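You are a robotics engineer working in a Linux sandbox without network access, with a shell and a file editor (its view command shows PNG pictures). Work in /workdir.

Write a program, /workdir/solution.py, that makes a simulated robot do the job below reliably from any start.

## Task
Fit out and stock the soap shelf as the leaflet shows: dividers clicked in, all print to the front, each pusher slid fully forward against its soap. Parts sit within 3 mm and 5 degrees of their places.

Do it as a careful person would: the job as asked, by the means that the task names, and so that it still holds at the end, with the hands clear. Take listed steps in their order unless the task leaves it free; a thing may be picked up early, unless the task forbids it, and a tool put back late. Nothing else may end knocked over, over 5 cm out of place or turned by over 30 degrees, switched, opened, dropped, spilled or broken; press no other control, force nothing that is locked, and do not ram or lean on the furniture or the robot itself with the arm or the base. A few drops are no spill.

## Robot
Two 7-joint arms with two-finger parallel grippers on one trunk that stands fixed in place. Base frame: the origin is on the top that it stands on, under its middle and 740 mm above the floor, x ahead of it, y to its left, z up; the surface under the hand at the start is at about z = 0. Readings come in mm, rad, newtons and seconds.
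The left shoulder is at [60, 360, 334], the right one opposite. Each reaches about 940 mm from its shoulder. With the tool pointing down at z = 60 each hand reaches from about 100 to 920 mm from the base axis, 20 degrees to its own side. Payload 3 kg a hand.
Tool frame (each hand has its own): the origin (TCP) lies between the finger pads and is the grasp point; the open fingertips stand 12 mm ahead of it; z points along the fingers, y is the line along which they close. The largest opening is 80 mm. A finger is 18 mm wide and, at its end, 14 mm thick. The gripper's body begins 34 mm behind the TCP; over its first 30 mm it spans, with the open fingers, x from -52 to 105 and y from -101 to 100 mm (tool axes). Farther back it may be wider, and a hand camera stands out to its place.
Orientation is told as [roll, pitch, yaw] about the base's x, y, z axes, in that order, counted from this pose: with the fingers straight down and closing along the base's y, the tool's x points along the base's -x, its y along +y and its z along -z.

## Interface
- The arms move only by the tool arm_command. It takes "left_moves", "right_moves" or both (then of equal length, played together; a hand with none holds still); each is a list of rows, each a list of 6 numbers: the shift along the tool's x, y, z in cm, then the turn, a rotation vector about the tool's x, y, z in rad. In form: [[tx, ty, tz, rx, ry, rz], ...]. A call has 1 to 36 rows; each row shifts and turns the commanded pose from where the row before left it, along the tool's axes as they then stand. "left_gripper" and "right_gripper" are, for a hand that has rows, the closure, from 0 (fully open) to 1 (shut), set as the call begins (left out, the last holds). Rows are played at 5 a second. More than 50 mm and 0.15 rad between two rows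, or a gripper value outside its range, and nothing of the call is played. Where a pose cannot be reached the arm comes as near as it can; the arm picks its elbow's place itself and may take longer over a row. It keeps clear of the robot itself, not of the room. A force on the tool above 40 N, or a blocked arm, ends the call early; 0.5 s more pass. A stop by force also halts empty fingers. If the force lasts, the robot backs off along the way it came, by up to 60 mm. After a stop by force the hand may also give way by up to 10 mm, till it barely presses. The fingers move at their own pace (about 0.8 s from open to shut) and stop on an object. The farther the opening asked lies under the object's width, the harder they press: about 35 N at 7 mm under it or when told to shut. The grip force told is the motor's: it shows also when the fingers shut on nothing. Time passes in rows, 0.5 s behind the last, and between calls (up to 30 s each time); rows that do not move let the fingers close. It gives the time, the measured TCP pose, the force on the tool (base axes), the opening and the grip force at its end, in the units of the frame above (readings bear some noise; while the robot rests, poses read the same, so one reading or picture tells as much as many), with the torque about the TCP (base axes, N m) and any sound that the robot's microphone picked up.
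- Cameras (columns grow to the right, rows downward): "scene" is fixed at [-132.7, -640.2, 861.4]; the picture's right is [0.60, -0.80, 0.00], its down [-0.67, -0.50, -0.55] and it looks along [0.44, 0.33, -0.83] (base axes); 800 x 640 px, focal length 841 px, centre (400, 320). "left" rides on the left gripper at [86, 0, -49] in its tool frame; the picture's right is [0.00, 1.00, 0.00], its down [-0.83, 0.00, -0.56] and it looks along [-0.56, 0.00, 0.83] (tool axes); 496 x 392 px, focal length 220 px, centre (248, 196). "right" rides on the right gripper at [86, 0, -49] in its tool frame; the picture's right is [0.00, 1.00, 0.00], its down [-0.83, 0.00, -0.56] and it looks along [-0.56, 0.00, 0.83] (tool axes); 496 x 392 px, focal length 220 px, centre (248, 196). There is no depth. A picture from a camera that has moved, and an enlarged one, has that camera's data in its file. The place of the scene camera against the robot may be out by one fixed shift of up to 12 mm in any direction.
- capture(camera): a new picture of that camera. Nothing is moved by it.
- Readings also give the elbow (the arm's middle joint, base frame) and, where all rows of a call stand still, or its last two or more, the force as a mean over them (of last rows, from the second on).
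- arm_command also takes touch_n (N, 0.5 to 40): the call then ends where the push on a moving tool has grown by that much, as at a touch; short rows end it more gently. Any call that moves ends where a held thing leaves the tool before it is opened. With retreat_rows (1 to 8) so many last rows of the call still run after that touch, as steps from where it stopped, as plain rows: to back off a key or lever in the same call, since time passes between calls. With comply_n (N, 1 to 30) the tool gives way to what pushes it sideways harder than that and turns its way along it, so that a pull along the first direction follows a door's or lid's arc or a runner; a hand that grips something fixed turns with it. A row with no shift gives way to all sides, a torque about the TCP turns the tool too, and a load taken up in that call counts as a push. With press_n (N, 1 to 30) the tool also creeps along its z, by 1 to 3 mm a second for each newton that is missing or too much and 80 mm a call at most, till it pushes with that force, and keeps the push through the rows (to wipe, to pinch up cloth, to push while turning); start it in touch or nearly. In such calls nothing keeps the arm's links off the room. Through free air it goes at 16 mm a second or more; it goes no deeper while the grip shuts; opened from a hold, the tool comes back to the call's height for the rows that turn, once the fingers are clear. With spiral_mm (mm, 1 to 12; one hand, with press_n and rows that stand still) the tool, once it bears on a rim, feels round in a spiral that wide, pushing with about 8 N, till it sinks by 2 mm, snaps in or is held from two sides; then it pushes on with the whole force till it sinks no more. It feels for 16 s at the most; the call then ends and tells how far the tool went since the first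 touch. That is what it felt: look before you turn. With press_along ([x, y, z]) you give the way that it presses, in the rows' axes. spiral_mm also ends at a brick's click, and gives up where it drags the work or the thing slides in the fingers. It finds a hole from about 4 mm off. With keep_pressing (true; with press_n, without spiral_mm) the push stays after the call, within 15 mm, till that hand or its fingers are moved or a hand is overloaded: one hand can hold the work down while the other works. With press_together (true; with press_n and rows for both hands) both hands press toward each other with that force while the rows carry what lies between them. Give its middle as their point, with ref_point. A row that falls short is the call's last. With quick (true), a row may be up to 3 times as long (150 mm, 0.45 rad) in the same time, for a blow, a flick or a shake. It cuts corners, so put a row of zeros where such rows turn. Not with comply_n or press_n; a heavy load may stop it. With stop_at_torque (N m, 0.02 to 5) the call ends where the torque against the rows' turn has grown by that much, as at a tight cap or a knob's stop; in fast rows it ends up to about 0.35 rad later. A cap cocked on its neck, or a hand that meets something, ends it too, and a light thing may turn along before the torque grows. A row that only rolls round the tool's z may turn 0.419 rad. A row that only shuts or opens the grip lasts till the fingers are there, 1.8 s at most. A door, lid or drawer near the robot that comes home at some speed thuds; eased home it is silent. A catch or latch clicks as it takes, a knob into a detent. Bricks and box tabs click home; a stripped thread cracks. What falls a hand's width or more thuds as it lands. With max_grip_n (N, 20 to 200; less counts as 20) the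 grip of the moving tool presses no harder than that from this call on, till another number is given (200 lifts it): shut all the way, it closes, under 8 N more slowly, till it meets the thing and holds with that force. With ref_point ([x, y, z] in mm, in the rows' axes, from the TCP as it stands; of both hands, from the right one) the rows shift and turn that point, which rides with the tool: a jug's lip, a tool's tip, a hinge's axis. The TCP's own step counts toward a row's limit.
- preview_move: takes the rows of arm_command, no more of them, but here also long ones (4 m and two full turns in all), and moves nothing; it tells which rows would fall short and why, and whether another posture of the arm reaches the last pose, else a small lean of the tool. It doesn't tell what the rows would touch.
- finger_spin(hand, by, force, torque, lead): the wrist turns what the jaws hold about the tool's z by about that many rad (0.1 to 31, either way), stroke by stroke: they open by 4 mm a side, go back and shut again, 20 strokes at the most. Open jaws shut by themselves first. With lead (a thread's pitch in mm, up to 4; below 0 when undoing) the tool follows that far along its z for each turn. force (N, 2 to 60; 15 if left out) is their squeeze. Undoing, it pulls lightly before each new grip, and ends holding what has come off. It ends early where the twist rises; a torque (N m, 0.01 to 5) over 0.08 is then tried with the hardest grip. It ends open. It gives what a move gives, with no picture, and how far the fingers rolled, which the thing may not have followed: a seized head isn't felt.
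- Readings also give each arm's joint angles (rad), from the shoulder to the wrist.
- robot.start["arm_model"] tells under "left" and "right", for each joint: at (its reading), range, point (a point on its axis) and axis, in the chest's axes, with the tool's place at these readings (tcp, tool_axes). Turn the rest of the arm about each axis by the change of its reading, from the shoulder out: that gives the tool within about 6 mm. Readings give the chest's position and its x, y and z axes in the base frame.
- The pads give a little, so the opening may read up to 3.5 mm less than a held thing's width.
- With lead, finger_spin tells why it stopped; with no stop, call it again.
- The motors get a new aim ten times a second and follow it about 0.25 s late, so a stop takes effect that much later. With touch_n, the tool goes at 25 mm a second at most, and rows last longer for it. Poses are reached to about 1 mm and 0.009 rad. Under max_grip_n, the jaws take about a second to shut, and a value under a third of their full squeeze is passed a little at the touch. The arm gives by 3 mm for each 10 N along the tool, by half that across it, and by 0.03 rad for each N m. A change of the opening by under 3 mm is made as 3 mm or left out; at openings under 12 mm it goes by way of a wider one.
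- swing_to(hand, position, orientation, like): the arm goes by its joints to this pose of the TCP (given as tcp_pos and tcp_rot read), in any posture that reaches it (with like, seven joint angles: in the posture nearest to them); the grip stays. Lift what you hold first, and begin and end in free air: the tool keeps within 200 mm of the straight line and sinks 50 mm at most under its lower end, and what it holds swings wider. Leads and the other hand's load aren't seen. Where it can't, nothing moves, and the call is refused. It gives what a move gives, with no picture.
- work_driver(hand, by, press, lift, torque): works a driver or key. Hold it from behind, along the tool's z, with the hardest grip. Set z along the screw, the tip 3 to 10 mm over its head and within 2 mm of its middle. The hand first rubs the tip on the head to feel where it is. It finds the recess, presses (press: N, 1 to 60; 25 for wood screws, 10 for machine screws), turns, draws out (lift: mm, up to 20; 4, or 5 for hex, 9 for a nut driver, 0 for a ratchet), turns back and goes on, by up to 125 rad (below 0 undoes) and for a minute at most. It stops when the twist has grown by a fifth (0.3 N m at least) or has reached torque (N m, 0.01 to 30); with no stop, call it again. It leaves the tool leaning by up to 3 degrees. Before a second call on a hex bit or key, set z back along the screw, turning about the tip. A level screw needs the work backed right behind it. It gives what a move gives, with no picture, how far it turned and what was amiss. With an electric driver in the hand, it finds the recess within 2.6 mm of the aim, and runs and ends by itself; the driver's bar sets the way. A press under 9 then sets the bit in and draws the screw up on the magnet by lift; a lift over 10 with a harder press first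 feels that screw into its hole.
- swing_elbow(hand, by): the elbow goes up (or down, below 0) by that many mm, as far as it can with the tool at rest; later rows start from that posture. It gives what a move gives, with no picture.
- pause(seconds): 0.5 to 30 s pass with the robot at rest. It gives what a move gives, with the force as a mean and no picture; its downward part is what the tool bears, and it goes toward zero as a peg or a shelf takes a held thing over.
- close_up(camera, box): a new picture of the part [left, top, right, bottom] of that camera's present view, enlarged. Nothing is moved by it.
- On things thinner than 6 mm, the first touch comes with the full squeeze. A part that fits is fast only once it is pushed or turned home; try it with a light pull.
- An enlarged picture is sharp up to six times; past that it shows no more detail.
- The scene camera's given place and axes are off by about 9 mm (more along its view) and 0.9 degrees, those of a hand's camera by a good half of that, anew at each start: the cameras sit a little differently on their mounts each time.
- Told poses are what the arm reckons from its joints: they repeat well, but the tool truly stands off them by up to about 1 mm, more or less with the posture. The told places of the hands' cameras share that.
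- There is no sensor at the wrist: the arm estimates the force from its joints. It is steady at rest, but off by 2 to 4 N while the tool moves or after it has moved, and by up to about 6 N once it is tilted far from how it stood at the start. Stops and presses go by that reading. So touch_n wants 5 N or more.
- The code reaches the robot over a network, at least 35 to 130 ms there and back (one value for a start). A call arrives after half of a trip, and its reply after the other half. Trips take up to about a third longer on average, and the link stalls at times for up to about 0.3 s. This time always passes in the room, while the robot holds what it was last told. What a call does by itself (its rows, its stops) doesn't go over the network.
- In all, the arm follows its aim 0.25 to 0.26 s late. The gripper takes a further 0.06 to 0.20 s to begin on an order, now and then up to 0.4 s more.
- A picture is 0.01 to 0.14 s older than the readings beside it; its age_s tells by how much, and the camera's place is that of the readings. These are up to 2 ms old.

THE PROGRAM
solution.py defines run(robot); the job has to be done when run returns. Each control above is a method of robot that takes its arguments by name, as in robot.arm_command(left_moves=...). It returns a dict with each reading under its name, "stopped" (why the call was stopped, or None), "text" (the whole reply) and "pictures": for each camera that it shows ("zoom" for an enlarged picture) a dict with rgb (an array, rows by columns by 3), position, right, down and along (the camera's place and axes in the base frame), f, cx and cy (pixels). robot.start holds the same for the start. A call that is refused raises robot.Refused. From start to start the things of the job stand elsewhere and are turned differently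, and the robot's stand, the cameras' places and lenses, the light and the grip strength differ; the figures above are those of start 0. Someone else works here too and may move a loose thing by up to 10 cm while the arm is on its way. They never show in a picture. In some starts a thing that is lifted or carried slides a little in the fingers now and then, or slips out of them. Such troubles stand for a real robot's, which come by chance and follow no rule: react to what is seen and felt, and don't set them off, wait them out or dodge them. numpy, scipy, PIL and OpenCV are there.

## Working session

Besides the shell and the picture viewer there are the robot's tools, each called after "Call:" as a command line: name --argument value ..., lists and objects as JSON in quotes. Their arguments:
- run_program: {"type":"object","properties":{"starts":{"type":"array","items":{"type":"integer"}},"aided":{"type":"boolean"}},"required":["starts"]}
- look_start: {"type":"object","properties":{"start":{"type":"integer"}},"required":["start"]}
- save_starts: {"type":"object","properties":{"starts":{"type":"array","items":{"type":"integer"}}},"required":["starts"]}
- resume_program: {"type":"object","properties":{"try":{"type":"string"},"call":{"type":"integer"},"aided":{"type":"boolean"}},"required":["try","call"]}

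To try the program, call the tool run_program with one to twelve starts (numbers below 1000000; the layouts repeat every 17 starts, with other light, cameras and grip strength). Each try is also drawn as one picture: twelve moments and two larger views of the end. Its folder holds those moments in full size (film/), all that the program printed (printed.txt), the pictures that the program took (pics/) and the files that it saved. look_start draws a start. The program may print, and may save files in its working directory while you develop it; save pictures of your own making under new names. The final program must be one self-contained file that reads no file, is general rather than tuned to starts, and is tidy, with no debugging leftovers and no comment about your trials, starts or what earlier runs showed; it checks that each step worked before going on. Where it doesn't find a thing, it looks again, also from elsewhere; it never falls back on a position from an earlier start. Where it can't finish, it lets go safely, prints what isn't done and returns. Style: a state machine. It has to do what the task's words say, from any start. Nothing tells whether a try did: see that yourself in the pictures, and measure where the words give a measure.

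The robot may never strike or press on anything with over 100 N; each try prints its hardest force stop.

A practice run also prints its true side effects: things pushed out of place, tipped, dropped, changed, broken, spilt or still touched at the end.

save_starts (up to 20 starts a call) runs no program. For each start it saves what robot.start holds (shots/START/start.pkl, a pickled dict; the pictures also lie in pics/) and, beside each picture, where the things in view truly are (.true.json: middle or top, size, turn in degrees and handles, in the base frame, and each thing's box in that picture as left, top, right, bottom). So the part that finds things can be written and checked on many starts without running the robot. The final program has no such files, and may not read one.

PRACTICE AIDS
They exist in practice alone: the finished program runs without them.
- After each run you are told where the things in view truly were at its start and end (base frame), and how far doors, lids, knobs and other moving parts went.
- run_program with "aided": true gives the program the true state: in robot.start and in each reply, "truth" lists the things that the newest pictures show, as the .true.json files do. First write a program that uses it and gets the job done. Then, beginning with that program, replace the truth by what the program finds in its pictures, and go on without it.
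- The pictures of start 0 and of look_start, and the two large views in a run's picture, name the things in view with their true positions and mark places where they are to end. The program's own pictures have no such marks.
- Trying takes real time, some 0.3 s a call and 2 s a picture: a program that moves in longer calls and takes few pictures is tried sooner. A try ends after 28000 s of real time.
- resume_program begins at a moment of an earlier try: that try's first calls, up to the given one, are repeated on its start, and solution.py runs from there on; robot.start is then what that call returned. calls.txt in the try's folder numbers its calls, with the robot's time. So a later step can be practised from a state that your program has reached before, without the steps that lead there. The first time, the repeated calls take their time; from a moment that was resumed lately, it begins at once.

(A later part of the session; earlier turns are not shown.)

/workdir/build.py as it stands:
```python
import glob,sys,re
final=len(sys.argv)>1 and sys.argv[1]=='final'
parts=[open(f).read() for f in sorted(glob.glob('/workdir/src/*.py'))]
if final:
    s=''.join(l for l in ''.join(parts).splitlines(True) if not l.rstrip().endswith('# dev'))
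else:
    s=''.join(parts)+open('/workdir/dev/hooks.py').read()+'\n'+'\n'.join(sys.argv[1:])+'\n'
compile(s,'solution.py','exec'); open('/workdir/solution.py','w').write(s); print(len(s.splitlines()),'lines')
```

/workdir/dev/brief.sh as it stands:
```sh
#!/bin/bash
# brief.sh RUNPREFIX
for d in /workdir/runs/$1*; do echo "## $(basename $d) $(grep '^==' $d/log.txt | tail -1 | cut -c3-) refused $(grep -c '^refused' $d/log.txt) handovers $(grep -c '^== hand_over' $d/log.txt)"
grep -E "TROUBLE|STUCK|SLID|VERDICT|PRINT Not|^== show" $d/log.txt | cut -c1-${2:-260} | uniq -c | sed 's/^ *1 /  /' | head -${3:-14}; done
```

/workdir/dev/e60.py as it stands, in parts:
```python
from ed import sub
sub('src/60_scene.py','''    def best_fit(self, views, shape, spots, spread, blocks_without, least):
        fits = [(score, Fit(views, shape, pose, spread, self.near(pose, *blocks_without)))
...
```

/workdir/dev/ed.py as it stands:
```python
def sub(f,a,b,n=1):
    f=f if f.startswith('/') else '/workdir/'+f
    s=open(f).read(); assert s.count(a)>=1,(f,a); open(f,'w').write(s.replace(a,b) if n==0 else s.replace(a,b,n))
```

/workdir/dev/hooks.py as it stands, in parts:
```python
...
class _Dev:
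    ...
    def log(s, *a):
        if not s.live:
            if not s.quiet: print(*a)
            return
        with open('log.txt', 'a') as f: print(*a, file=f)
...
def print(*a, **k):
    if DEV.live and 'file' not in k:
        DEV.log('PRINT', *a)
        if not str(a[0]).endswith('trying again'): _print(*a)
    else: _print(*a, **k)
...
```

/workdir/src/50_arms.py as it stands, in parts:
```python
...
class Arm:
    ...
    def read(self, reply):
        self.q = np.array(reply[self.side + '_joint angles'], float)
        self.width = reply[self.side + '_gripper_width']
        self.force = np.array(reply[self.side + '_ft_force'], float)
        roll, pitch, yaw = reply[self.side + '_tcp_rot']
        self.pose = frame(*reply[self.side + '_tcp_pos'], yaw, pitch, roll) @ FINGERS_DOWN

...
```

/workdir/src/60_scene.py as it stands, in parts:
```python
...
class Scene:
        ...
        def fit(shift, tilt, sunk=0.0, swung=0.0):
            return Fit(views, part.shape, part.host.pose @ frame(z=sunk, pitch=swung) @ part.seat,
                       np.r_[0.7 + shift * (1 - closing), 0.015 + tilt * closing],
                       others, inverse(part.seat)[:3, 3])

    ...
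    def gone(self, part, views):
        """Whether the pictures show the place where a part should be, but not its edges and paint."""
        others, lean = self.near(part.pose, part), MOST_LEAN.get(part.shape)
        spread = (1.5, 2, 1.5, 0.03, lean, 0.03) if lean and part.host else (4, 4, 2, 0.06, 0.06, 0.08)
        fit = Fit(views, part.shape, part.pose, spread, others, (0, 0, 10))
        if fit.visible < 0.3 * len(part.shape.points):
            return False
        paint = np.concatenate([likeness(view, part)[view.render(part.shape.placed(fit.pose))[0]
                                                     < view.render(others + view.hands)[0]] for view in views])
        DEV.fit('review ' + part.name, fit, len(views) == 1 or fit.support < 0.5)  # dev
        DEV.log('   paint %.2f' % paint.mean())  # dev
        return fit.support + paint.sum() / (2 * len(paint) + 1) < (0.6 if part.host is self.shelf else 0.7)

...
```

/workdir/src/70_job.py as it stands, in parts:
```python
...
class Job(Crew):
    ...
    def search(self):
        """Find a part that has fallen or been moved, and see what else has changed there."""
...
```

```bash
cd /workdir; cat > dev/t123.py <<'EOF'
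import glob,re,collections,os
import numpy as np
R=[]
for d in sorted(glob.glob('/workdir/runs/0[3-9]*')):
    if not os.path.exists(d+'/log.txt'): continue
    L=open(d+'/log.txt',errors='ignore').read().split('\n'); st=''
    for i,l in enumerate(L):
        if l.startswith('=='): st=l.split()[1]
        m=re.search(r'fit (\d+) review (.*?) sup ([\d.]+) n (\d+)',l)
        if m and 'paint' in L[i+1]:
            s,p=float(m.group(3)),float(L[i+1].split()[-1])
            if not s+p>1.2: R.append((round(s+p,2),round(s+p/2,2),s,p,int(m.group(4)),st,os.path.basename(d),m.group(1),m.group(2)))
for r in sorted(R): print(*r)
EOF
python3 dev/t123.py
```

```text
0.26 0.23 0.19 0.07 876 recover 051_start214 101 ocean soap
0.33 0.33 0.32 0.01 1069 recover 046_start69 187 rose ticket
0.4 0.36 0.33 0.07 1961 inspect 056_start325 155 sign
0.58 0.43 0.28 0.3 1906 recover 054_start325 244 sign
0.74 0.66 0.59 0.15 538 recover 056_start325 182 lemon soap
0.75 0.69 0.62 0.13 536 search 056_start325 168 lemon soap
0.77 0.65 0.53 0.24 520 inspect 056_start325 196 lemon soap
0.77 0.69 0.62 0.15 567 recover 046_start69 184 lemon soap
0.82 0.68 0.53 0.29 520 inspect 056_start325 153 lemon soap
0.86 0.86 0.86 0.0 162 recover 041_start53 113 front stop
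0.87 0.69 0.51 0.36 132 recover 048_start108 171 front stop
0.88 0.85 0.82 0.06 150 search 042_start69 160 front stop
1.06 0.85 0.64 0.42 476 release 055_start401 139 sign
1.06 0.94 0.82 0.24 179 recover 048_start108 170 front stop
1.07 0.82 0.56 0.51 151 search 046_start69 209 front stop
1.07 0.82 0.56 0.51 437 inspect 052_start310 156 ocean ticket
1.07 0.83 0.6 0.47 462 release 055_start407 150 sign
1.08 0.83 0.58 0.5 321 search 046_start69 196 front stop
1.08 0.85 0.63 0.45 606 recover 051_start200 110 front stop
1.09 0.81 0.53 0.56 1293 recover 054_start323 090 divider
1.09 0.81 0.53 0.56 1310 recover 054_start323 247 divider
1.09 0.82 0.54 0.55 1293 recover 054_start323 212 divider
1.1 0.82 0.54 0.56 1293 recover 054_start323 238 divider
1.1 0.82 0.54 0.56 1309 recover 054_start323 099 divider
1.1 0.83 0.55 0.55 1293 recover 054_start323 177 divider
1.1 0.83 0.55 0.55 1294 recover 054_start323 063 divider
1.11 0.82 0.54 0.57 1293 recover 054_start323 126 divider
1.11 0.82 0.54 0.57 1293 recover 054_start323 143 divider
1.11 0.82 0.54 0.57 1293 recover 054_start323 194 divider
1.11 0.83 0.55 0.56 1293 recover 054_start323 108 divider
1.11 0.83 0.55 0.56 1293 recover 054_start323 203 divider
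1.11 0.83 0.55 0.56 1294 recover 054_start323 168 divider
1.11 0.84 0.56 0.55 1293 recover 054_start323 117 divider
1.12 0.83 0.54 0.58 1310 recover 054_start323 282 divider
1.12 0.84 0.56 0.56 1293 recover 054_start323 264 divider
1.12 0.84 0.56 0.56 1294 recover 054_start323 072 divider
1.12 0.84 0.57 0.55 1294 recover 054_start323 221 divider
1.13 0.83 0.54 0.59 1310 recover 054_start323 054 divider
1.13 0.84 0.55 0.58 1293 recover 054_start323 159 divider
1.13 0.84 0.56 0.57 1293 recover 054_start323 134 divider
1.13 0.97 0.81 0.32 751 search 042_start69 028 front stop
1.14 0.84 0.55 0.59 1293 recover 054_start323 230 divider
1.14 0.84 0.55 0.59 1309 recover 054_start323 255 divider
1.14 0.85 0.56 0.58 1294 recover 054_start323 151 divider
1.14 0.85 0.56 0.58 1309 recover 054_start323 186 divider
1.14 0.85 0.57 0.57 1293 recover 054_start323 273 divider
1.16 0.86 0.57 0.59 1309 recover 054_start323 045 divider
1.16 0.86 0.57 0.59 1310 recover 054_start323 081 divider
1.16 0.89 0.61 0.55 216 search 055_start323 111 front stop
1.16 0.93 0.71 0.45 256 recover 048_start108 173 rose ticket
1.17 0.95 0.73 0.44 166 release 043_start107 126 ocean ticket
1.18 0.9 0.62 0.56 472 release 048_start113 146 sign
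1.19 0.95 0.72 0.47 457 search 051_start200 131 front stop
1.19 1.02 0.85 0.34 166 release 041_start56 106 ocean ticket
1.2 0.99 0.78 0.42 428 release 049_start43 145 sign
nan nan 0.0 nan 152 recover 055_start407 140 front stop
1.19 1.04 0.89 0.3 535 search 055_start414 030 lemon ticket
```

```bash
cd /workdir; grep -a "LEAN\|nudge\|TROUBLE\|^== " runs/056_start325/log.txt | cut -c1-150 | tail -32;  grep -a -A22 "^== straighten" runs/056_start325/log.txt | cut -c1-170 | sed -n '1,26p'
```

```text
   nudged rose ticket 1 [242.  -84.1  53.1] [ 3.14 -0.03  0.16]
   after nudge true 8
== gauge  call 1095 t=1707 real=238
   LEAN sign 8.1 mm true 4
   LEAN ocean ticket -0.9 mm true 0
   LEAN rose ticket 3.4 mm true 8
   LEAN lemon ticket -0.5 mm true 0
== straighten  call 1105 t=1715 real=243
   nudged rose ticket -1 [223.9 -84.4  51.6] [ 0.03  3.04 -0.  ]
   after nudge true 8
   nudged rose ticket 1 [241.6 -84.4  53.3] [ 3.14 -0.03  0.16]
   after nudge true 0
== gauge  call 1134 t=1769 real=268
   LEAN sign 8.6 mm true 4
   LEAN ocean ticket -0.7 mm true 0
   LEAN rose ticket -0.7 mm true 0
   LEAN lemon ticket -0.2 mm true 0
== straighten  call 1144 t=1776 real=273
== gauge  call 1156 t=1805 real=285
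   LEAN sign 4.6 mm true 1
   LEAN ocean ticket -0.7 mm true 0
   LEAN rose ticket -0.7 mm true 0
   LEAN lemon ticket 0.3 mm true 0
== straighten  call 1167 t=1814 real=291
== gauge  call 1180 t=1844 real=303
   LEAN sign 1.0 mm true 1
   LEAN ocean ticket -0.7 mm true 0
   LEAN rose ticket -0.9 mm true 0
   LEAN lemon ticket -0.3 mm true 0
== straighten  call 1191 t=1854 real=309
== finish  call 1191 t=1854 real=309
== report  call 1195 t=1862 real=312
== straighten  call 983 t=1524 real=143
    swing l [ 215. -127.  186.] [ 0.85  0.09  0.42  2.43 -0.33  0.53  0.12] dq 0.13  
   shelf was [ 350.55 -150.68   -0.  ]
   fit 211 shelf sup 0.80 n 417 d [-0.8  -1.42 -1.04] [  0.7  -0.5 -10.4]
   shelf seen [ 349.74 -152.09   -1.04]
    glide l [217.9 -83.8  61.8] err [-0.5  0.2 -0.1] [ 1. -1. -0.] F [ 0.  1. -0.] w 0.0  
    glide l [217.9 -83.8  49.8] err [ 0.4 -0.1  0.1] [ 1. -1. -0.] F [ 0.  2. -0.] w 0.0 {'touch_n': 7} 
    glide l [225.5 -83.9  49.8] err [-1.5 -0.1 -0.3] [-6.  9. -2.] F [-2.  2. -0.] w 0.0 {'touch_n': 7} 
    glide l [225.5 -83.9  49.8] err [-0.4 -0.4  0.1] [ 1.  2. -5.] F [-5.  1.  0.] w 0.0 {'touch_n': 7} 
    glide l [225.5 -83.9  49.8] err [-0.4  0.   0.5] [ 1. -8.  4.] F [-4.  1.  0.] w 0.0 {'touch_n': 7} 
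    glide l [225.5 -83.9  49.8] err [ 0.1 -0.2 -0. ] [-5.  1.  1.] F [-6.  2.  0.] w 0.0 {'touch_n': 7} 
   nudged rose ticket -1 [225.6 -84.1  49.8] [ 0.03  3.04 -0.  ]
    glide l [220.3 -83.8  49.8] err [ 2.5  0.3 -0.4] [6. 1. 4.] F [ 1.  2. -0.] w 0.0  
    glide l [222.8 -83.5 119.4] err [-0.6  0.7  0.1] [ 2. -2.  0.] F [-0.  1. -2.] w 0.0  
   after nudge true 8
    swing l [227. -88. 139.] [ 1.23  0.12 -0.01  2.53 -0.24  0.42  0.9 ] dq 0.08  
    swing l [231. -92. 158.] [ 1.23  0.07 -0.02  2.54 -0.26  0.39  0.38] dq 0.13  
    swing l [238. -90. 148.] [ 1.22  0.11 -0.02  2.52 -0.24  0.42 -0.35] dq 0.06  
   shelf was [ 350.3 -151.1   -0. ]
   shelf hidden
   shelf seen [ 350.3 -151.1   -0. ]
    glide l [251.4 -84.1  65. ] err [ 0.6 -0.  -0.4] [-3. -1.  2.] F [ 1.  2. -1.] w 0.0  
    glide l [251.4 -84.1  53. ] err [-0.3  0.5  0.3] [ 4. -6.  2.] F [1. 2. 0.] w 0.0 {'touch_n': 7} 
--
== straighten  call 1025 t=1589 real=179
    swing l [ 216. -126.  185.] [ 0.84  0.09  0.43  2.43 -0.33  0.53  0.12] dq 0.13  
```

```bash
cd /workdir/dev; python3 - <<'EOF'
from ed import sub
sub('src/60_scene.py', "return fit.support + paint.sum() / (2 * len(paint) + 1) < (0.6 if part.host is self.shelf else 0.7)", "return fit.support + paint.sum() / (len(paint) + 1) < 0.95")
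EOF
cd /workdir; python3 build.py
```

```text
2918 lines
```

Call:
run_program --starts '[420,421,422,423,424,425,426,427,428,429,430,431]' --aided true

```text
start 420: the program ran to its end; ended at 1297 s after 841 calls; force stops 0; side effects: none; picture: runs/057_start420/film.png
truly, at the start (base frame, mm): front stop middle [320.0, -568.0, 27.0], turned -103.0 degrees; rose soap ticket middle [242.0, -550.0, 21.0], turned -103.0 degrees; rose soap box middle [567.0, 177.0, 44.0], turned 30.0 degrees; rose soap box middle [279.0, 89.0, 44.0], turned 62.0 degrees; front stop middle [359.0, -577.0, 27.0], turned -103.0 degrees; lemon soap ticket middle [281.0, -559.0, 21.0], turned -103.0 degrees; lemon soap box middle [113.0, 177.0, 44.0], turned -11.0 degrees; lemon soap box middle [482.0, 75.0, 44.0], turned 3.0 degrees; front stop middle [398.0, -586.0, 27.0], turned -103.0 degrees; ocean soap box middle [291.0, 342.0, 44.0], turned -10.0 degrees; ocean soap box middle [197.0, 8.0, 44.0], turned -18.0 degrees; offer sign middle [428.0, 172.0, 82.0], turned -91.0 degrees; divider middle [292.0, -318.0, 30.0], turned -102.0 degrees; divider middle [284.0, -353.0, 30.0], turned -102.0 degrees; divider middle [276.0, -388.0, 30.0], turned -102.0 degrees; divider middle [268.0, -423.0, 30.0], turned -102.0 degrees
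truly, at the end (base frame, mm): front stop middle [273.0, -83.0, 35.0], turned -90.0 degrees; rose soap ticket middle [234.0, -83.0, 29.0], turned -89.0 degrees; rose soap box middle [326.0, -83.0, 60.0], turned -90.0 degrees; rose soap box middle [294.0, -84.0, 60.0], turned -90.0 degrees; front stop middle [271.0, -215.0, 35.0], turned -90.0 degrees; lemon soap ticket middle [234.0, -149.0, 29.0], turned -90.0 degrees; lemon soap box middle [326.0, -148.0, 60.0], turned -90.0 degrees; lemon soap box middle [294.0, -150.0, 60.0], turned -90.0 degrees; front stop middle [273.0, -149.0, 35.0], turned -90.0 degrees; ocean soap ticket middle [233.0, -215.0, 29.0], turned -90.0 degrees; ocean soap box middle [294.0, -215.0, 60.0], turned -90.0 degrees; ocean soap box middle [326.0, -214.0, 60.0], turned -90.0 degrees; offer sign middle [434.0, -149.0, 90.0], turned -90.0 degrees; divider middle [350.0, -182.0, 38.0], turned -90.0 degrees; divider middle [349.0, -50.0, 38.0], turned -90.0 degrees; divider middle [350.0, -116.0, 38.0], turned -90.0 degrees
truly, parts that move: right pusher slides from 0 (shut) to 118 (open) mm: 0 at the start, 0 to 58 on the way, 58 at the end; middle pusher slides from 0 (shut) to 118 (open) mm: 0 at the start, 0 to 58 on the way, 58 at the end; left pusher slides from 0 (shut) to 118 (open) mm: 0 at the start, 0 to 58 on the way, 58 at the end
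The shelf is fitted out and stocked.

start 421: the program ran to its end; ended at 1890 s after 1234 calls; force stops 0; side effects: none; picture: runs/057_start421/film.png
truly, at the start (base frame, mm): front stop middle [364.0, -342.0, 27.0], turned -81.0 degrees; rose soap ticket middle [285.0, -355.0, 21.0], turned -81.0 degrees; rose soap box middle [269.0, 407.0, 44.0], turned -32.0 degrees; front stop middle [404.0, -335.0, 27.0], turned -81.0 degrees; lemon soap ticket middle [325.0, -348.0, 21.0], turned -81.0 degrees; lemon soap box middle [388.0, 246.0, 44.0], turned -172.0 degrees; lemon soap box middle [241.0, 312.0, 44.0], turned 116.0 degrees; front stop middle [443.0, -328.0, 27.0], turned -81.0 degrees; ocean soap ticket middle [246.0, -361.0, 21.0], turned -81.0 degrees; ocean soap box middle [164.0, 219.0, 44.0], turned 73.0 degrees; ocean soap box middle [431.0, 468.0, 44.0], turned -39.0 degrees; offer sign middle [583.0, 295.0, 82.0], turned -74.0 degrees; divider middle [307.0, -119.0, 30.0], turned -75.0 degrees; divider middle [316.0, -154.0, 30.0], turned -75.0 degrees; divider middle [326.0, -189.0, 30.0], turned -75.0 degrees; divider middle [335.0, -224.0, 30.0], turned -75.0 degrees
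truly, at the end (base frame, mm): front stop middle [273.0, 117.0, 35.0], turned -90.0 degrees; rose soap ticket middle [234.0, 116.0, 29.0], turned -90.0 degrees; rose soap box middle [326.0, 115.0, 60.0], turned -90.0 degrees; rose soap box middle [294.0, 116.0, 60.0], turned -90.0 degrees; front stop middle [273.0, 51.0, 35.0], turned -90.0 degrees; lemon soap ticket middle [234.0, 51.0, 29.0], turned -91.0 degrees; lemon soap box middle [326.0, 49.0, 60.0], turned -90.0 degrees; lemon soap box middle [294.0, 50.0, 60.0], turned -90.0 degrees; front stop middle [273.0, -15.0, 35.0], turned -89.0 degrees; ocean soap ticket middle [234.0, -16.0, 29.0], turned -90.0 degrees; ocean soap box middle [326.0, -15.0, 60.0], turned -90.0 degrees; ocean soap box middle [294.0, -15.0, 60.0], turned -90.0 degrees; offer sign middle [433.0, 50.0, 90.0], turned -89.0 degrees; divider middle [350.0, -49.0, 38.0], turned -90.0 degrees; divider middle [350.0, 17.0, 38.0], turned -90.0 degrees; divider middle [350.0, 83.0, 38.0], turned -90.0 degrees
The shelf is fitted out and stocked.

start 422: the program ran to its end; ended at 785 s after 427 calls; force stops 5, the hardest at 40 N; side effects: none; picture: runs/057_start422/film.png
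truly, at the start (base frame, mm): front stop middle [371.0, -340.0, 27.0], turned -77.0 degrees; rose soap ticket middle [294.0, -358.0, 21.0], turned -77.0 degrees; rose soap box middle [244.0, 427.0, 44.0], turned -52.0 degrees; rose soap box middle [490.0, 16.0, 44.0], turned -100.0 degrees; front stop middle [410.0, -330.0, 27.0], turned -77.0 degrees; lemon soap ticket middle [333.0, -349.0, 21.0], turned -77.0 degrees; lemon soap box middle [167.0, 95.0, 44.0], turned 59.0 degrees; lemon soap box middle [286.0, 299.0, 44.0], turned 119.0 degrees; front stop middle [449.0, -321.0, 27.0], turned -77.0 degrees; ocean soap ticket middle [255.0, -368.0, 21.0], turned -77.0 degrees; ocean soap box middle [435.0, 418.0, 44.0], turned 18.0 degrees; offer sign middle [361.0, 280.0, 82.0], turned -90.0 degrees; divider middle [305.0, -120.0, 30.0], turned -99.0 degrees; divider middle [299.0, -156.0, 30.0], turned -99.0 degrees; divider middle [293.0, -191.0, 30.0], turned -99.0 degrees; divider middle [287.0, -227.0, 30.0], turned -99.0 degrees
truly, at the end (base frame, mm): front stop middle [371.0, -340.0, 27.0], turned -77.0 degrees; rose soap ticket middle [294.0, -358.0, 21.0], turned -77.0 degrees; rose soap box middle [244.0, 427.0, 44.0], turned -52.0 degrees; rose soap box middle [490.0, 16.0, 44.0], turned -100.0 degrees; front stop middle [410.0, -330.0, 27.0], turned -77.0 degrees; lemon soap ticket middle [333.0, -349.0, 21.0], turned -77.0 degrees; lemon soap box middle [167.0, 95.0, 44.0], turned 59.0 degrees; lemon soap box middle [286.0, 299.0, 44.0], turned 119.0 degrees; front stop middle [449.0, -321.0, 27.0], turned -77.0 degrees; ocean soap ticket middle [255.0, -368.0, 21.0], turned -77.0 degrees; ocean soap box middle [130.0, 185.0, 44.0], turned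 -85.0 degrees; ocean soap box middle [435.0, 418.0, 44.0], turned 18.0 degrees; offer sign middle [361.0, 280.0, 82.0], turned -90.0 degrees; divider middle [349.0, 149.0, 38.0], turned -90.0 degrees; divider middle [350.0, -49.0, 38.0], turned -90.0 degrees; divider middle [350.0, 17.0, 38.0], turned -90.0 degrees
no grip serves for the divider
Not done: divider, front stop, front stop, front stop, first rose soap, first lemon soap, first ocean soap, second rose soap, second lemon soap, second ocean soap, rose pusher, lemon pusher, ocean pusher, rose ticket, ocean ticket, lemon ticket, sign

start 423: the program ran to its end; ended at 2098 s after 1375 calls; force stops 0; side effects: none; picture: runs/057_start423/film.png
truly, at the start (base frame, mm): front stop middle [370.0, -336.0, 27.0], turned -91.0 degrees; rose soap ticket middle [290.0, -335.0, 21.0], turned -91.0 degrees; rose soap box middle [517.0, 379.0, 44.0], turned 168.0 degrees; rose soap box middle [253.0, 456.0, 44.0], turned 87.0 degrees; front stop middle [410.0, -337.0, 27.0], turned -91.0 degrees; lemon soap ticket middle [330.0, -336.0, 21.0], turned -91.0 degrees; lemon soap box middle [295.0, 267.0, 44.0], turned 107.0 degrees; lemon soap box middle [369.0, 454.0, 44.0], turned 124.0 degrees; front stop middle [450.0, -337.0, 27.0], turned -91.0 degrees; ocean soap ticket middle [250.0, -334.0, 21.0], turned -91.0 degrees; ocean soap box middle [399.0, 167.0, 44.0], turned 103.0 degrees; ocean soap box middle [171.0, 71.0, 44.0], turned 132.0 degrees; offer sign middle [451.0, 285.0, 82.0], turned -90.0 degrees; divider middle [318.0, -153.0, 30.0], turned -93.0 degrees; divider middle [316.0, -189.0, 30.0], turned -93.0 degrees; divider middle [314.0, -225.0, 30.0], turned -93.0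 degrees
truly, at the end (base frame, mm): front stop middle [273.0, 67.0, 35.0], turned -90.0 degrees; rose soap ticket middle [233.0, 66.0, 29.0], turned -90.0 degrees; rose soap box middle [293.0, 66.0, 60.0], turned -90.0 degrees; rose soap box middle [325.0, 66.0, 60.0], turned -90.0 degrees; front stop middle [271.0, 0.0, 35.0], turned -90.0 degrees; lemon soap ticket middle [232.0, 1.0, 29.0], turned -90.0 degrees; lemon soap box middle [325.0, 0.0, 60.0], turned -90.0 degrees; lemon soap box middle [293.0, 0.0, 60.0], turned -90.0 degrees; front stop middle [273.0, -66.0, 35.0], turned 90.0 degrees; ocean soap ticket middle [233.0, -66.0, 29.0], turned -90.0 degrees; ocean soap box middle [294.0, -66.0, 60.0], turned -90.0 degrees; ocean soap box middle [326.0, -66.0, 60.0], turned -90.0 degrees; offer sign middle [432.0, 1.0, 90.0], turned -90.0 degrees; divider middle [350.0, -99.0, 38.0], turned -90.0 degrees; divider middle [350.0, -33.0, 38.0], turned -90.0 degrees; divider middle [349.0, 33.0, 38.0], turned -90.0 degrees
The shelf is fitted out and stocked.

start 424: the program ran to its end; ended at 1209 s after 830 calls; force stops 0; side effects: none; picture: runs/057_start424/film.png
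truly, at the start (base frame, mm): front stop middle [338.0, -241.0, 27.0], turned -96.0 degrees; rose soap ticket middle [259.0, -233.0, 21.0], turned -96.0 degrees; rose soap box middle [307.0, 527.0, 44.0], turned -30.0 degrees; front stop middle [378.0, -245.0, 27.0], turned -96.0 degrees; lemon soap ticket middle [298.0, -237.0, 21.0], turned -96.0 degrees; lemon soap box middle [271.0, 427.0, 44.0], turned 128.0 degrees; lemon soap box middle [232.0, 316.0, 44.0], turned 32.0 degrees; front stop middle [418.0, -249.0, 27.0], turned -96.0 degrees; ocean soap ticket middle [219.0, -229.0, 21.0], turned -96.0 degrees; ocean soap box middle [404.0, 317.0, 44.0], turned -131.0 degrees; ocean soap box middle [531.0, 450.0, 44.0], turned -24.0 degrees; offer sign middle [449.0, 474.0, 82.0], turned -92.0 degrees; divider middle [318.0, -39.0, 30.0], turned -90.0 degrees; divider middle [318.0, -75.0, 30.0], turned -90.0 degrees; divider middle [318.0, -111.0, 30.0], turned -90.0 degrees; divider middle [318.0, -147.0, 30.0], turned -90.0 degrees
truly, at the end (base frame, mm): front stop middle [273.0, 150.0, 35.0], turned -90.0 degrees; rose soap ticket middle [234.0, 215.0, 29.0], turned -90.0 degrees; rose soap box middle [326.0, 216.0, 60.0], turned -90.0 degrees; rose soap box middle [294.0, 216.0, 60.0], turned -90.0 degrees; front stop middle [273.0, 215.0, 35.0], turned -90.0 degrees; lemon soap ticket middle [234.0, 150.0, 29.0], turned -89.0 degrees; lemon soap box middle [294.0, 150.0, 60.0], turned -90.0 degrees; lemon soap box middle [326.0, 150.0, 60.0], turned -90.0 degrees; front stop middle [273.0, 83.0, 35.0], turned -90.0 degrees; ocean soap ticket middle [234.0, 84.0, 29.0], turned -90.0 degrees; ocean soap box middle [326.0, 84.0, 60.0], turned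 -90.0 degrees; ocean soap box middle [294.0, 84.0, 60.0], turned -90.0 degrees; offer sign middle [433.0, 151.0, 90.0], turned -90.0 degrees; divider middle [350.0, 51.0, 38.0], turned -90.0 degrees; divider middle [350.0, 117.0, 38.0], turned -90.0 degrees; divider middle [350.0, 183.0, 38.0], turned -90.0 degrees
The shelf is fitted out and stocked.

start 425: the program ran to its end; ended at 2616 s after 1666 calls; force stops 1, the hardest at 40 N; side effects: none; picture: runs/057_start425/film.png
truly, at the start (base frame, mm): front stop middle [377.0, -555.0, 27.0], turned -102.0 degrees; rose soap ticket middle [299.0, -538.0, 21.0], turned -102.0 degrees; rose soap box middle [108.0, 199.0, 44.0], turned -106.0 degrees; rose soap box middle [516.0, -218.0, 44.0], turned -89.0 degrees; front stop middle [416.0, -564.0, 27.0], turned -102.0 degrees; lemon soap ticket middle [338.0, -547.0, 21.0], turned -102.0 degrees; lemon soap box middle [490.0, 290.0, 44.0], turned -176.0 degrees; lemon soap box middle [328.0, 23.0, 44.0], turned 43.0 degrees; front stop middle [456.0, -573.0, 27.0], turned -102.0 degrees; ocean soap ticket middle [260.0, -530.0, 21.0], turned -102.0 degrees; ocean soap box middle [315.0, 109.0, 44.0], turned -62.0 degrees; ocean soap box middle [560.0, 169.0, 44.0], turned 121.0 degrees; offer sign middle [425.0, 129.0, 82.0], turned -86.0 degrees; divider middle [371.0, -327.0, 30.0], turned -89.0 degrees; divider middle [371.0, -363.0, 30.0], turned -89.0 degrees; divider middle [372.0, -399.0, 30.0], turned -89.0 degrees
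truly, at the end (base frame, mm): front stop middle [273.0, -84.0, 35.0], turned -90.0 degrees; rose soap ticket middle [233.0, -84.0, 29.0], turned -90.0 degrees; rose soap box middle [326.0, -84.0, 60.0], turned -90.0 degrees; rose soap box middle [294.0, -84.0, 60.0], turned -90.0 degrees; front stop middle [273.0, -151.0, 35.0], turned -90.0 degrees; lemon soap ticket middle [234.0, -150.0, 29.0], turned -90.0 degrees; lemon soap box middle [326.0, -151.0, 60.0], turned -90.0 degrees; lemon soap box middle [294.0, -150.0, 60.0], turned -90.0 degrees; front stop middle [273.0, -217.0, 35.0], turned -89.0 degrees; ocean soap ticket middle [233.0, -216.0, 29.0], turned -90.0 degrees; ocean soap box middle [326.0, -217.0, 60.0], turned -90.0 degrees; ocean soap box middle [294.0, -217.0, 60.0], turned -90.0 degrees; offer sign middle [434.0, -150.0, 90.0], turned -90.0 degrees; divider middle [350.0, -249.0, 38.0], turned -90.0 degrees; divider middle [350.0, -183.0, 38.0], turned -90.0 degrees; divider middle [350.0, -117.0, 38.0], turned -90.0 degrees
The shelf is fitted out and stocked.

start 426: the program ran to its end; ended at 1394 s after 919 calls; force stops 0; side effects: none; picture: runs/057_start426/film.png
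truly, at the start (base frame, mm): front stop middle [367.0, -438.0, 27.0], turned -81.0 degrees; rose soap ticket middle [288.0, -451.0, 21.0], turned -81.0 degrees; rose soap box middle [304.0, 142.0, 44.0], turned 93.0 degrees; rose soap box middle [162.0, 192.0, 44.0], turned 69.0 degrees; front stop middle [407.0, -432.0, 27.0], turned -81.0 degrees; lemon soap ticket middle [328.0, -444.0, 21.0], turned -81.0 degrees; lemon soap box middle [272.0, 298.0, 44.0], turned -121.0 degrees; lemon soap box middle [476.0, 396.0, 44.0], turned 169.0 degrees; front stop middle [446.0, -426.0, 27.0], turned -81.0 degrees; ocean soap ticket middle [248.0, -457.0, 21.0], turned -81.0 degrees; ocean soap box middle [495.0, 54.0, 44.0], turned -32.0 degrees; ocean soap box middle [234.0, 194.0, 44.0], turned -80.0 degrees; offer sign middle [423.0, 216.0, 82.0], turned -73.0 degrees; divider middle [316.0, -221.0, 30.0], turned -89.0 degrees; divider middle [316.0, -257.0, 30.0], turned -89.0 degrees; divider middle [317.0, -293.0, 30.0], turned -89.0 degrees
truly, at the end (base frame, mm): front stop middle [272.0, 17.0, 35.0], turned -89.0 degrees; rose soap ticket middle [233.0, 16.0, 29.0], turned -90.0 degrees; rose soap box middle [293.0, 16.0, 60.0], turned -90.0 degrees; rose soap box middle [325.0, 16.0, 60.0], turned -90.0 degrees; front stop middle [272.0, -49.0, 35.0], turned -90.0 degrees; lemon soap ticket middle [234.0, -50.0, 29.0], turned -89.0 degrees; lemon soap box middle [325.0, -51.0, 60.0], turned -90.0 degrees; lemon soap box middle [293.0, -50.0, 60.0], turned -90.0 degrees; front stop middle [272.0, -116.0, 35.0], turned -90.0 degrees; ocean soap ticket middle [233.0, -115.0, 29.0], turned -90.0 degrees; ocean soap box middle [325.0, -115.0, 60.0],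 turned -90.0 degrees; ocean soap box middle [293.0, -116.0, 60.0], turned -90.0 degrees; offer sign middle [432.0, -50.0, 90.0], turned -90.0 degrees; divider middle [349.0, -149.0, 38.0], turned -90.0 degrees; divider middle [349.0, -83.0, 38.0], turned -90.0 degrees; divider middle [349.0, -17.0, 38.0], turned -90.0 degrees
The shelf is fitted out and stocked.

start 427: the program ran to its end; ended at 1308 s after 867 calls; force stops 0; side effects: none; picture: runs/057_start427/film.png
truly, at the start (base frame, mm): front stop middle [344.0, -533.0, 27.0], turned -83.0 degrees; rose soap ticket middle [265.0, -542.0, 21.0], turned -83.0 degrees; rose soap box middle [271.0, 154.0, 44.0], turned 141.0 degrees; front stop middle [384.0, -528.0, 27.0], turned -83.0 degrees; lemon soap ticket middle [304.0, -538.0, 21.0], turned -83.0 degrees; lemon soap box middle [551.0, 92.0, 44.0], turned -23.0 degrees; lemon soap box middle [159.0, 181.0, 44.0], turned -73.0 degrees; front stop middle [423.0, -523.0, 27.0], turned -83.0 degrees; ocean soap ticket middle [225.0, -547.0, 21.0], turned -83.0 degrees; ocean soap box middle [405.0, 345.0, 44.0], turned -48.0 degrees; offer sign middle [435.0, 105.0, 82.0], turned -101.0 degrees; divider middle [310.0, -310.0, 30.0], turned -94.0 degrees; divider middle [308.0, -345.0, 30.0], turned -94.0 degrees; divider middle [305.0, -381.0, 30.0], turned -94.0 degrees; divider middle [302.0, -417.0, 30.0], turned -94.0 degrees; left pusher middle [407.0, -84.0, 44.0], slid to -0.0 (shut 0.0, open 118.0)
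truly, at the end (base frame, mm): front stop middle [273.0, -84.0, 35.0], turned -89.0 degrees; rose soap ticket middle [234.0, -85.0, 29.0], turned -90.0 degrees; rose soap box middle [294.0, -85.0, 60.0], turned -90.0 degrees; rose soap box middle [326.0, -84.0, 60.0], turned -90.0 degrees; front stop middle [273.0, -215.0, 35.0], turned -90.0 degrees; lemon soap ticket middle [233.0, -150.0, 29.0], turned -90.0 degrees; lemon soap box middle [294.0, -151.0, 60.0], turned -90.0 degrees; lemon soap box middle [326.0, -151.0, 60.0], turned -90.0 degrees; front stop middle [273.0, -150.0, 35.0], turned -90.0 degrees; ocean soap ticket middle [234.0, -216.0, 29.0], turned -90.0 degrees; ocean soap box middle [294.0, -216.0, 60.0], turned -90.0 degrees; ocean soap box middle [326.0, -217.0, 60.0], turned -90.0 degrees; offer sign middle [434.0, -150.0, 90.0], turned -90.0 degrees; divider middle [350.0, -183.0, 38.0], turned -90.0 degrees; divider middle [350.0, -117.0, 38.0], turned -90.0 degrees; divider middle [350.0, -51.0, 38.0], turned -90.0 degrees
truly, parts that move: left pusher slides from 0 (shut) to 118 (open) mm: -0 at the start, -0 to 58 on the way, 58 at the end
The shelf is fitted out and stocked.

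start 428: the program ran to its end; ended at 1285 s after 842 calls; force stops 0; side effects: none; picture: runs/057_start428/film.png
truly, at the start (base frame, mm): front stop middle [368.0, -548.0, 27.0], turned -83.0 degrees; rose soap ticket middle [289.0, -558.0, 21.0], turned -83.0 degrees; rose soap box middle [342.0, 213.0, 44.0], turned -92.0 degrees; rose soap box middle [320.0, 77.0, 44.0], turned 116.0 degrees; front stop middle [408.0, -543.0, 27.0], turned -83.0 degrees; lemon soap ticket middle [329.0, -553.0, 21.0], turned -83.0 degrees; front stop middle [448.0, -538.0, 27.0], turned -83.0 degrees; ocean soap ticket middle [249.0, -563.0, 21.0], turned -83.0 degrees; ocean soap box middle [201.0, 184.0, 44.0], turned 56.0 degrees; ocean soap box middle [350.0, 311.0, 44.0], turned 87.0 degrees; offer sign middle [468.0, 151.0, 82.0], turned -97.0 degrees; divider middle [350.0, -327.0, 30.0], turned -95.0 degrees; divider middle [347.0, -362.0, 30.0], turned -95.0 degrees; divider middle [344.0, -398.0, 30.0], turned -95.0 degrees; divider middle [341.0, -434.0, 30.0], turned -95.0 degrees; left pusher middle [407.0, -84.0, 44.0], slid to -0.0 (shut 0.0, open 118.0)
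truly, at the end (base frame, mm): front stop middle [273.0, -84.0, 35.0], turned -90.0 degrees; rose soap ticket middle [233.0, -85.0, 29.0], turned -90.0 degrees; rose soap box middle [294.0, -84.0, 60.0], turned -90.0 degrees; rose soap box middle [326.0, -85.0, 60.0], turned -90.0 degrees; front stop middle [273.0, -150.0, 35.0], turned -90.0 degrees; lemon soap ticket middle [234.0, -150.0, 29.0], turned -90.0 degrees; lemon soap box middle [326.0, -150.0, 60.0], turned -90.0 degrees; lemon soap box middle [294.0, -149.0, 60.0], turned -90.0 degrees; front stop middle [272.0, -215.0, 35.0], turned -90.0 degrees; ocean soap ticket middle [234.0, -216.0, 29.0], turned -90.0 degrees; ocean soap box middle [326.0, -217.0, 60.0], turned -90.0 degrees; ocean soap box middle [294.0, -216.0, 60.0], turned -90.0 degrees; offer sign middle [434.0, -149.0, 90.0], turned -90.0 degrees; divider middle [350.0, -117.0, 38.0], turned -90.0 degrees; divider middle [350.0, -51.0, 38.0], turned -90.0 degrees; divider middle [350.0, -249.0, 38.0], turned -90.0 degrees
truly, parts that move: left pusher slides from 0 (shut) to 118 (open) mm: -0 at the start, -0 to -0 on the way, 0 at the end; middle pusher slides from 0 (shut) to 118 (open) mm: 0 at the start, 0 to 0 on the way, 0 at the end; right pusher slides from 0 (shut) to 118 (open) mm: 0 at the start, 0 to 0 on the way, 0 at the end
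The shelf is fitted out and stocked.

start 429: the program ran to its end; ended at 1422 s after 893 calls; force stops 0; side effects: none; picture: runs/057_start429/film.png
truly, at the start (base frame, mm): front stop middle [273.0, -568.0, 27.0], turned -94.0 degrees; rose soap ticket middle [193.0, -563.0, 21.0], turned -94.0 degrees; rose soap box middle [448.0, -151.0, 44.0], turned 131.0 degrees; front stop middle [313.0, -571.0, 27.0], turned -94.0 degrees; lemon soap ticket middle [233.0, -566.0, 21.0], turned -94.0 degrees; lemon soap box middle [174.0, 104.0, 44.0], turned -87.0 degrees; lemon soap box middle [282.0, 248.0, 44.0], turned 13.0 degrees; front stop middle [353.0, -574.0, 27.0], turned -94.0 degrees; ocean soap ticket middle [153.0, -560.0, 21.0], turned -94.0 degrees; ocean soap box middle [197.0, 178.0, 44.0], turned -162.0 degrees; ocean soap box middle [410.0, 244.0, 44.0], turned 101.0 degrees; offer sign middle [423.0, 81.0, 82.0], turned -97.0 degrees; divider middle [343.0, -366.0, 30.0], turned -99.0 degrees; divider middle [338.0, -401.0, 30.0], turned -99.0 degrees; divider middle [332.0, -437.0, 30.0], turned -99.0 degrees; divider middle [327.0, -472.0, 30.0], turned -99.0 degrees
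truly, at the end (base frame, mm): front stop middle [224.0, -200.0, 35.0], turned -90.0 degrees; rose soap ticket middle [185.0, -135.0, 29.0], turned -90.0 degrees; rose soap box middle [277.0, -135.0, 60.0], turned -90.0 degrees; rose soap box middle [245.0, -135.0, 60.0], turned -90.0 degrees; front stop middle [224.0, -266.0, 35.0], turned -90.0 degrees; lemon soap ticket middle [185.0, -201.0, 29.0], turned -89.0 degrees; lemon soap box middle [245.0, -200.0, 60.0], turned -90.0 degrees; lemon soap box middle [277.0, -200.0, 60.0], turned -90.0 degrees; front stop middle [224.0, -134.0, 35.0], turned -90.0 degrees; ocean soap ticket middle [185.0, -267.0, 29.0], turned -91.0 degrees; ocean soap box middle [277.0, -266.0, 60.0], turned -90.0 degrees; ocean soap box middle [245.0, -267.0, 60.0], turned -90.0 degrees; offer sign middle [385.0, -199.0, 90.0], turned -90.0 degrees; divider middle [301.0, -167.0, 38.0], turned -90.0 degrees; divider middle [300.0, -101.0, 38.0], turned -90.0 degrees; divider middle [301.0, -299.0, 38.0], turned -90.0 degrees
The shelf is fitted out and stocked.

start 430: the program ran to its end; ended at 1420 s after 898 calls; force stops 0; side effects: none; picture: runs/057_start430/film.png
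truly, at the start (base frame, mm): front stop middle [333.0, -230.0, 27.0], turned -91.0 degrees; rose soap ticket middle [253.0, -229.0, 21.0], turned -91.0 degrees; rose soap box middle [454.0, 627.0, 44.0], turned 131.0 degrees; rose soap box middle [243.0, 320.0, 44.0], turned 17.0 degrees; front stop middle [373.0, -230.0, 27.0], turned -91.0 degrees; lemon soap ticket middle [293.0, -230.0, 21.0], turned -91.0 degrees; lemon soap box middle [404.0, 426.0, 44.0], turned 150.0 degrees; lemon soap box middle [294.0, 432.0, 44.0], turned -122.0 degrees; front stop middle [413.0, -231.0, 27.0], turned -91.0 degrees; ocean soap ticket middle [213.0, -229.0, 21.0], turned -91.0 degrees; ocean soap box middle [216.0, 405.0, 44.0], turned -9.0 degrees; ocean soap box middle [319.0, 545.0, 44.0], turned 104.0 degrees; offer sign middle [551.0, 408.0, 82.0], turned -83.0 degrees; divider middle [351.0, -19.0, 30.0], turned -83.0 degrees; divider middle [355.0, -55.0, 30.0], turned -83.0 degrees; divider middle [359.0, -91.0, 30.0], turned -83.0 degrees
truly, at the end (base frame, mm): front stop middle [273.0, 150.0, 35.0], turned -91.0 degrees; rose soap ticket middle [233.0, 216.0, 29.0], turned -90.0 degrees; rose soap box middle [326.0, 216.0, 60.0], turned -90.0 degrees; rose soap box middle [294.0, 215.0, 60.0], turned -90.0 degrees; front stop middle [273.0, 216.0, 35.0], turned -90.0 degrees; lemon soap ticket middle [234.0, 149.0, 29.0], turned -89.0 degrees; lemon soap box middle [294.0, 149.0, 60.0], turned -90.0 degrees; lemon soap box middle [326.0, 151.0, 60.0], turned -90.0 degrees; front stop middle [273.0, 84.0, 35.0], turned -90.0 degrees; ocean soap ticket middle [234.0, 83.0, 29.0], turned -90.0 degrees; ocean soap box middle [326.0, 84.0, 60.0], turned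 -90.0 degrees; ocean soap box middle [294.0, 84.0, 60.0], turned -90.0 degrees; offer sign middle [433.0, 150.0, 90.0], turned -90.0 degrees; divider middle [350.0, 51.0, 38.0], turned -90.0 degrees; divider middle [350.0, 117.0, 38.0], turned -90.0 degrees; divider middle [350.0, 183.0, 38.0], turned -90.0 degrees
The shelf is fitted out and stocked.

start 431: the program ran to its end; ended at 2185 s after 1400 calls; force stops 0; side effects: none; picture: runs/057_start431/film.png
truly, at the start (base frame, mm): front stop middle [258.0, -587.0, 27.0], turned -77.0 degrees; rose soap ticket middle [180.0, -604.0, 21.0], turned -77.0 degrees; rose soap box middle [319.0, 261.0, 44.0], turned -134.0 degrees; front stop middle [297.0, -578.0, 27.0], turned -77.0 degrees; lemon soap ticket middle [219.0, -595.0, 21.0], turned -77.0 degrees; lemon soap box middle [484.0, -8.0, 44.0], turned -103.0 degrees; front stop middle [336.0, -569.0, 27.0], turned -77.0 degrees; ocean soap ticket middle [141.0, -613.0, 21.0], turned -77.0 degrees; ocean soap box middle [92.0, 29.0, 44.0], turned -53.0 degrees; offer sign middle [376.0, 111.0, 82.0], turned -85.0 degrees; divider middle [309.0, -376.0, 30.0], turned -91.0 degrees; divider middle [309.0, -412.0, 30.0], turned -91.0 degrees; divider middle [309.0, -448.0, 30.0], turned -91.0 degrees; divider middle [308.0, -484.0, 30.0], turned -91.0 degrees; divider holder middle [309.0, -430.0, 6.0], turned -91.0 degrees; left pusher middle [357.0, -134.0, 44.0], slid to -0.0 (shut 0.0, open 118.0)
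truly, at the end (base frame, mm): front stop middle [224.0, -267.0, 35.0], turned -90.0 degrees; rose soap ticket middle [183.0, -135.0, 29.0], turned -90.0 degrees; rose soap box middle [276.0, -134.0, 60.0], turned -90.0 degrees; rose soap box middle [244.0, -134.0, 60.0], turned -90.0 degrees; front stop middle [223.0, -200.0, 35.0], turned -90.0 degrees; lemon soap ticket middle [185.0, -201.0, 29.0], turned -90.0 degrees; lemon soap box middle [276.0, -201.0, 60.0], turned -90.0 degrees; lemon soap box middle [244.0, -201.0, 60.0], turned -90.0 degrees; front stop middle [222.0, -134.0, 35.0], turned -90.0 degrees; ocean soap ticket middle [184.0, -267.0, 29.0], turned -90.0 degrees; ocean soap box middle [276.0, -266.0, 60.0], turned -90.0 degrees; ocean soap box middle [244.0, -267.0, 60.0], turned -90.0 degrees; offer sign middle [385.0, -201.0, 90.0], turned -90.0 degrees; divider middle [300.0, -101.0, 38.0], turned -90.0 degrees; divider middle [300.0, -167.0, 38.0], turned -90.0 degrees; divider middle [301.0, -299.0, 38.0], turned -90.0 degrees
truly, parts that move: left pusher slides from 0 (shut) to 118 (open) mm: -0 at the start, -0 to -0 on the way, 0 at the end; right pusher slides from 0 (shut) to 118 (open) mm: -0 at the start, -0 to -0 on the way, 0 at the end; middle pusher slides from 0 (shut) to 118 (open) mm: 0 at the start, 0 to 0 on the way, 0 at the end
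The shelf is fitted out and stocked.
```

```bash
cd /workdir; dev/brief.sh 057 150 12 | grep -v VERDICT; python3 - <<'EOF'
import glob,re
for d in sorted(glob.glob('/workdir/runs/057*')):
    l=[x for x in open(d+'/log.txt',errors='ignore') if x.startswith('VERDICT')]
    print(d[-3:], re.findall(r"'([a-z ]+) \[[^\]]*\] tilt ([5-9]|\d\d+)",l[-1]) if l else None)
EOF
```

```text
## 057_start420  report  call 839 t=1297 real=975 refused 3 handovers 0
     SLID
## 057_start421  report  call 1232 t=1890 real=1439 refused 2 handovers 4
      2    SLID
  TROUBLE the shelf is not where it was
      2 TROUBLE the sign did not go in
## 057_start422  report  call 425 t=785 real=692 refused 0 handovers 0
  TROUBLE the divider has slipped out of the left hand
  TROUBLE the fingers met something beside the divider
      5 TROUBLE the right hand did not get where it should
  TROUBLE no grip has served for the divider
  STUCK no grip serves for the divider
  PRINT Not done: divider, front stop, front stop, front stop, first rose soap, first lemon soap, first ocean soap, second rose soap, second lemon soap,
## 057_start423  report  call 1373 t=2098 real=1420 refused 7 handovers 4
  TROUBLE the divider has slipped out of the left hand
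  TROUBLE the front stop has slipped out of the left hand
     SLID
      2 TROUBLE the lemon soap has slipped out of the right hand
  == show  call 730 t=1074 real=765
  TROUBLE the ocean ticket has slipped out of the left hand
  == show  call 966 t=1456 real=1028
  TROUBLE the ocean ticket has slipped out of the left hand
  TROUBLE the ocean ticket has slipped out of the right hand
     SLID
  == show  call 1077 t=1645 real=1143
## 057_start424  report  call 828 t=1209 real=917 refused 3 handovers 0
      3    SLID
## 057_start425  report  call 1664 t=2616 real=1781 refused 5 handovers 5
      2    SLID
  TROUBLE the front stop has slipped out of the right hand
  TROUBLE the front stop did not go all the way in
  TROUBLE the front stop met something over its place
      2    SLID
  TROUBLE the rose pusher is not fully forward
  TROUBLE the lemon ticket has slipped out of the right hand
  == show  call 922 t=1378 real=1020
      2    SLID
  TROUBLE the lemon ticket has slipped out of the left hand
  == show  call 1079 t=1662 real=1204
  TROUBLE the lemon ticket has slipped out of the left hand
## 057_start426  report  call 917 t=1394 real=994 refused 3 handovers 0
      2 TROUBLE the divider has slipped out of the left hand
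     SLID
## 057_start427  report  call 865 t=1308 real=981 refused 0 handovers 0
      3    SLID
  TROUBLE the sign is not where it was
## 057_start428  report  call 840 t=1285 real=973 refused 2 handovers 0
  TROUBLE the divider has slipped out of the left hand
## 057_start429  report  call 891 t=1422 real=1117 refused 1 handovers 3
## 057_start430  report  call 896 t=1420 real=1060 refused 3 handovers 2
      2    SLID
## 057_start431  report  call 1398 t=2185 real=1610 refused 11 handovers 9
     SLID
  TROUBLE the front stop does not sit in the hand as it did
     SLID
  TROUBLE the front stop did not go all the way in
  TROUBLE the front stop has slipped out of the right hand
  TROUBLE the lemon soap has slipped out of the left hand
  TROUBLE the rose soap has slipped out of the right hand
     SLID
420 []
421 []
422 []
423 [('front stop', '180')]
424 []
425 []
426 []
427 []
428 []
429 []
430 []
431 [('front stop', '180')]
```

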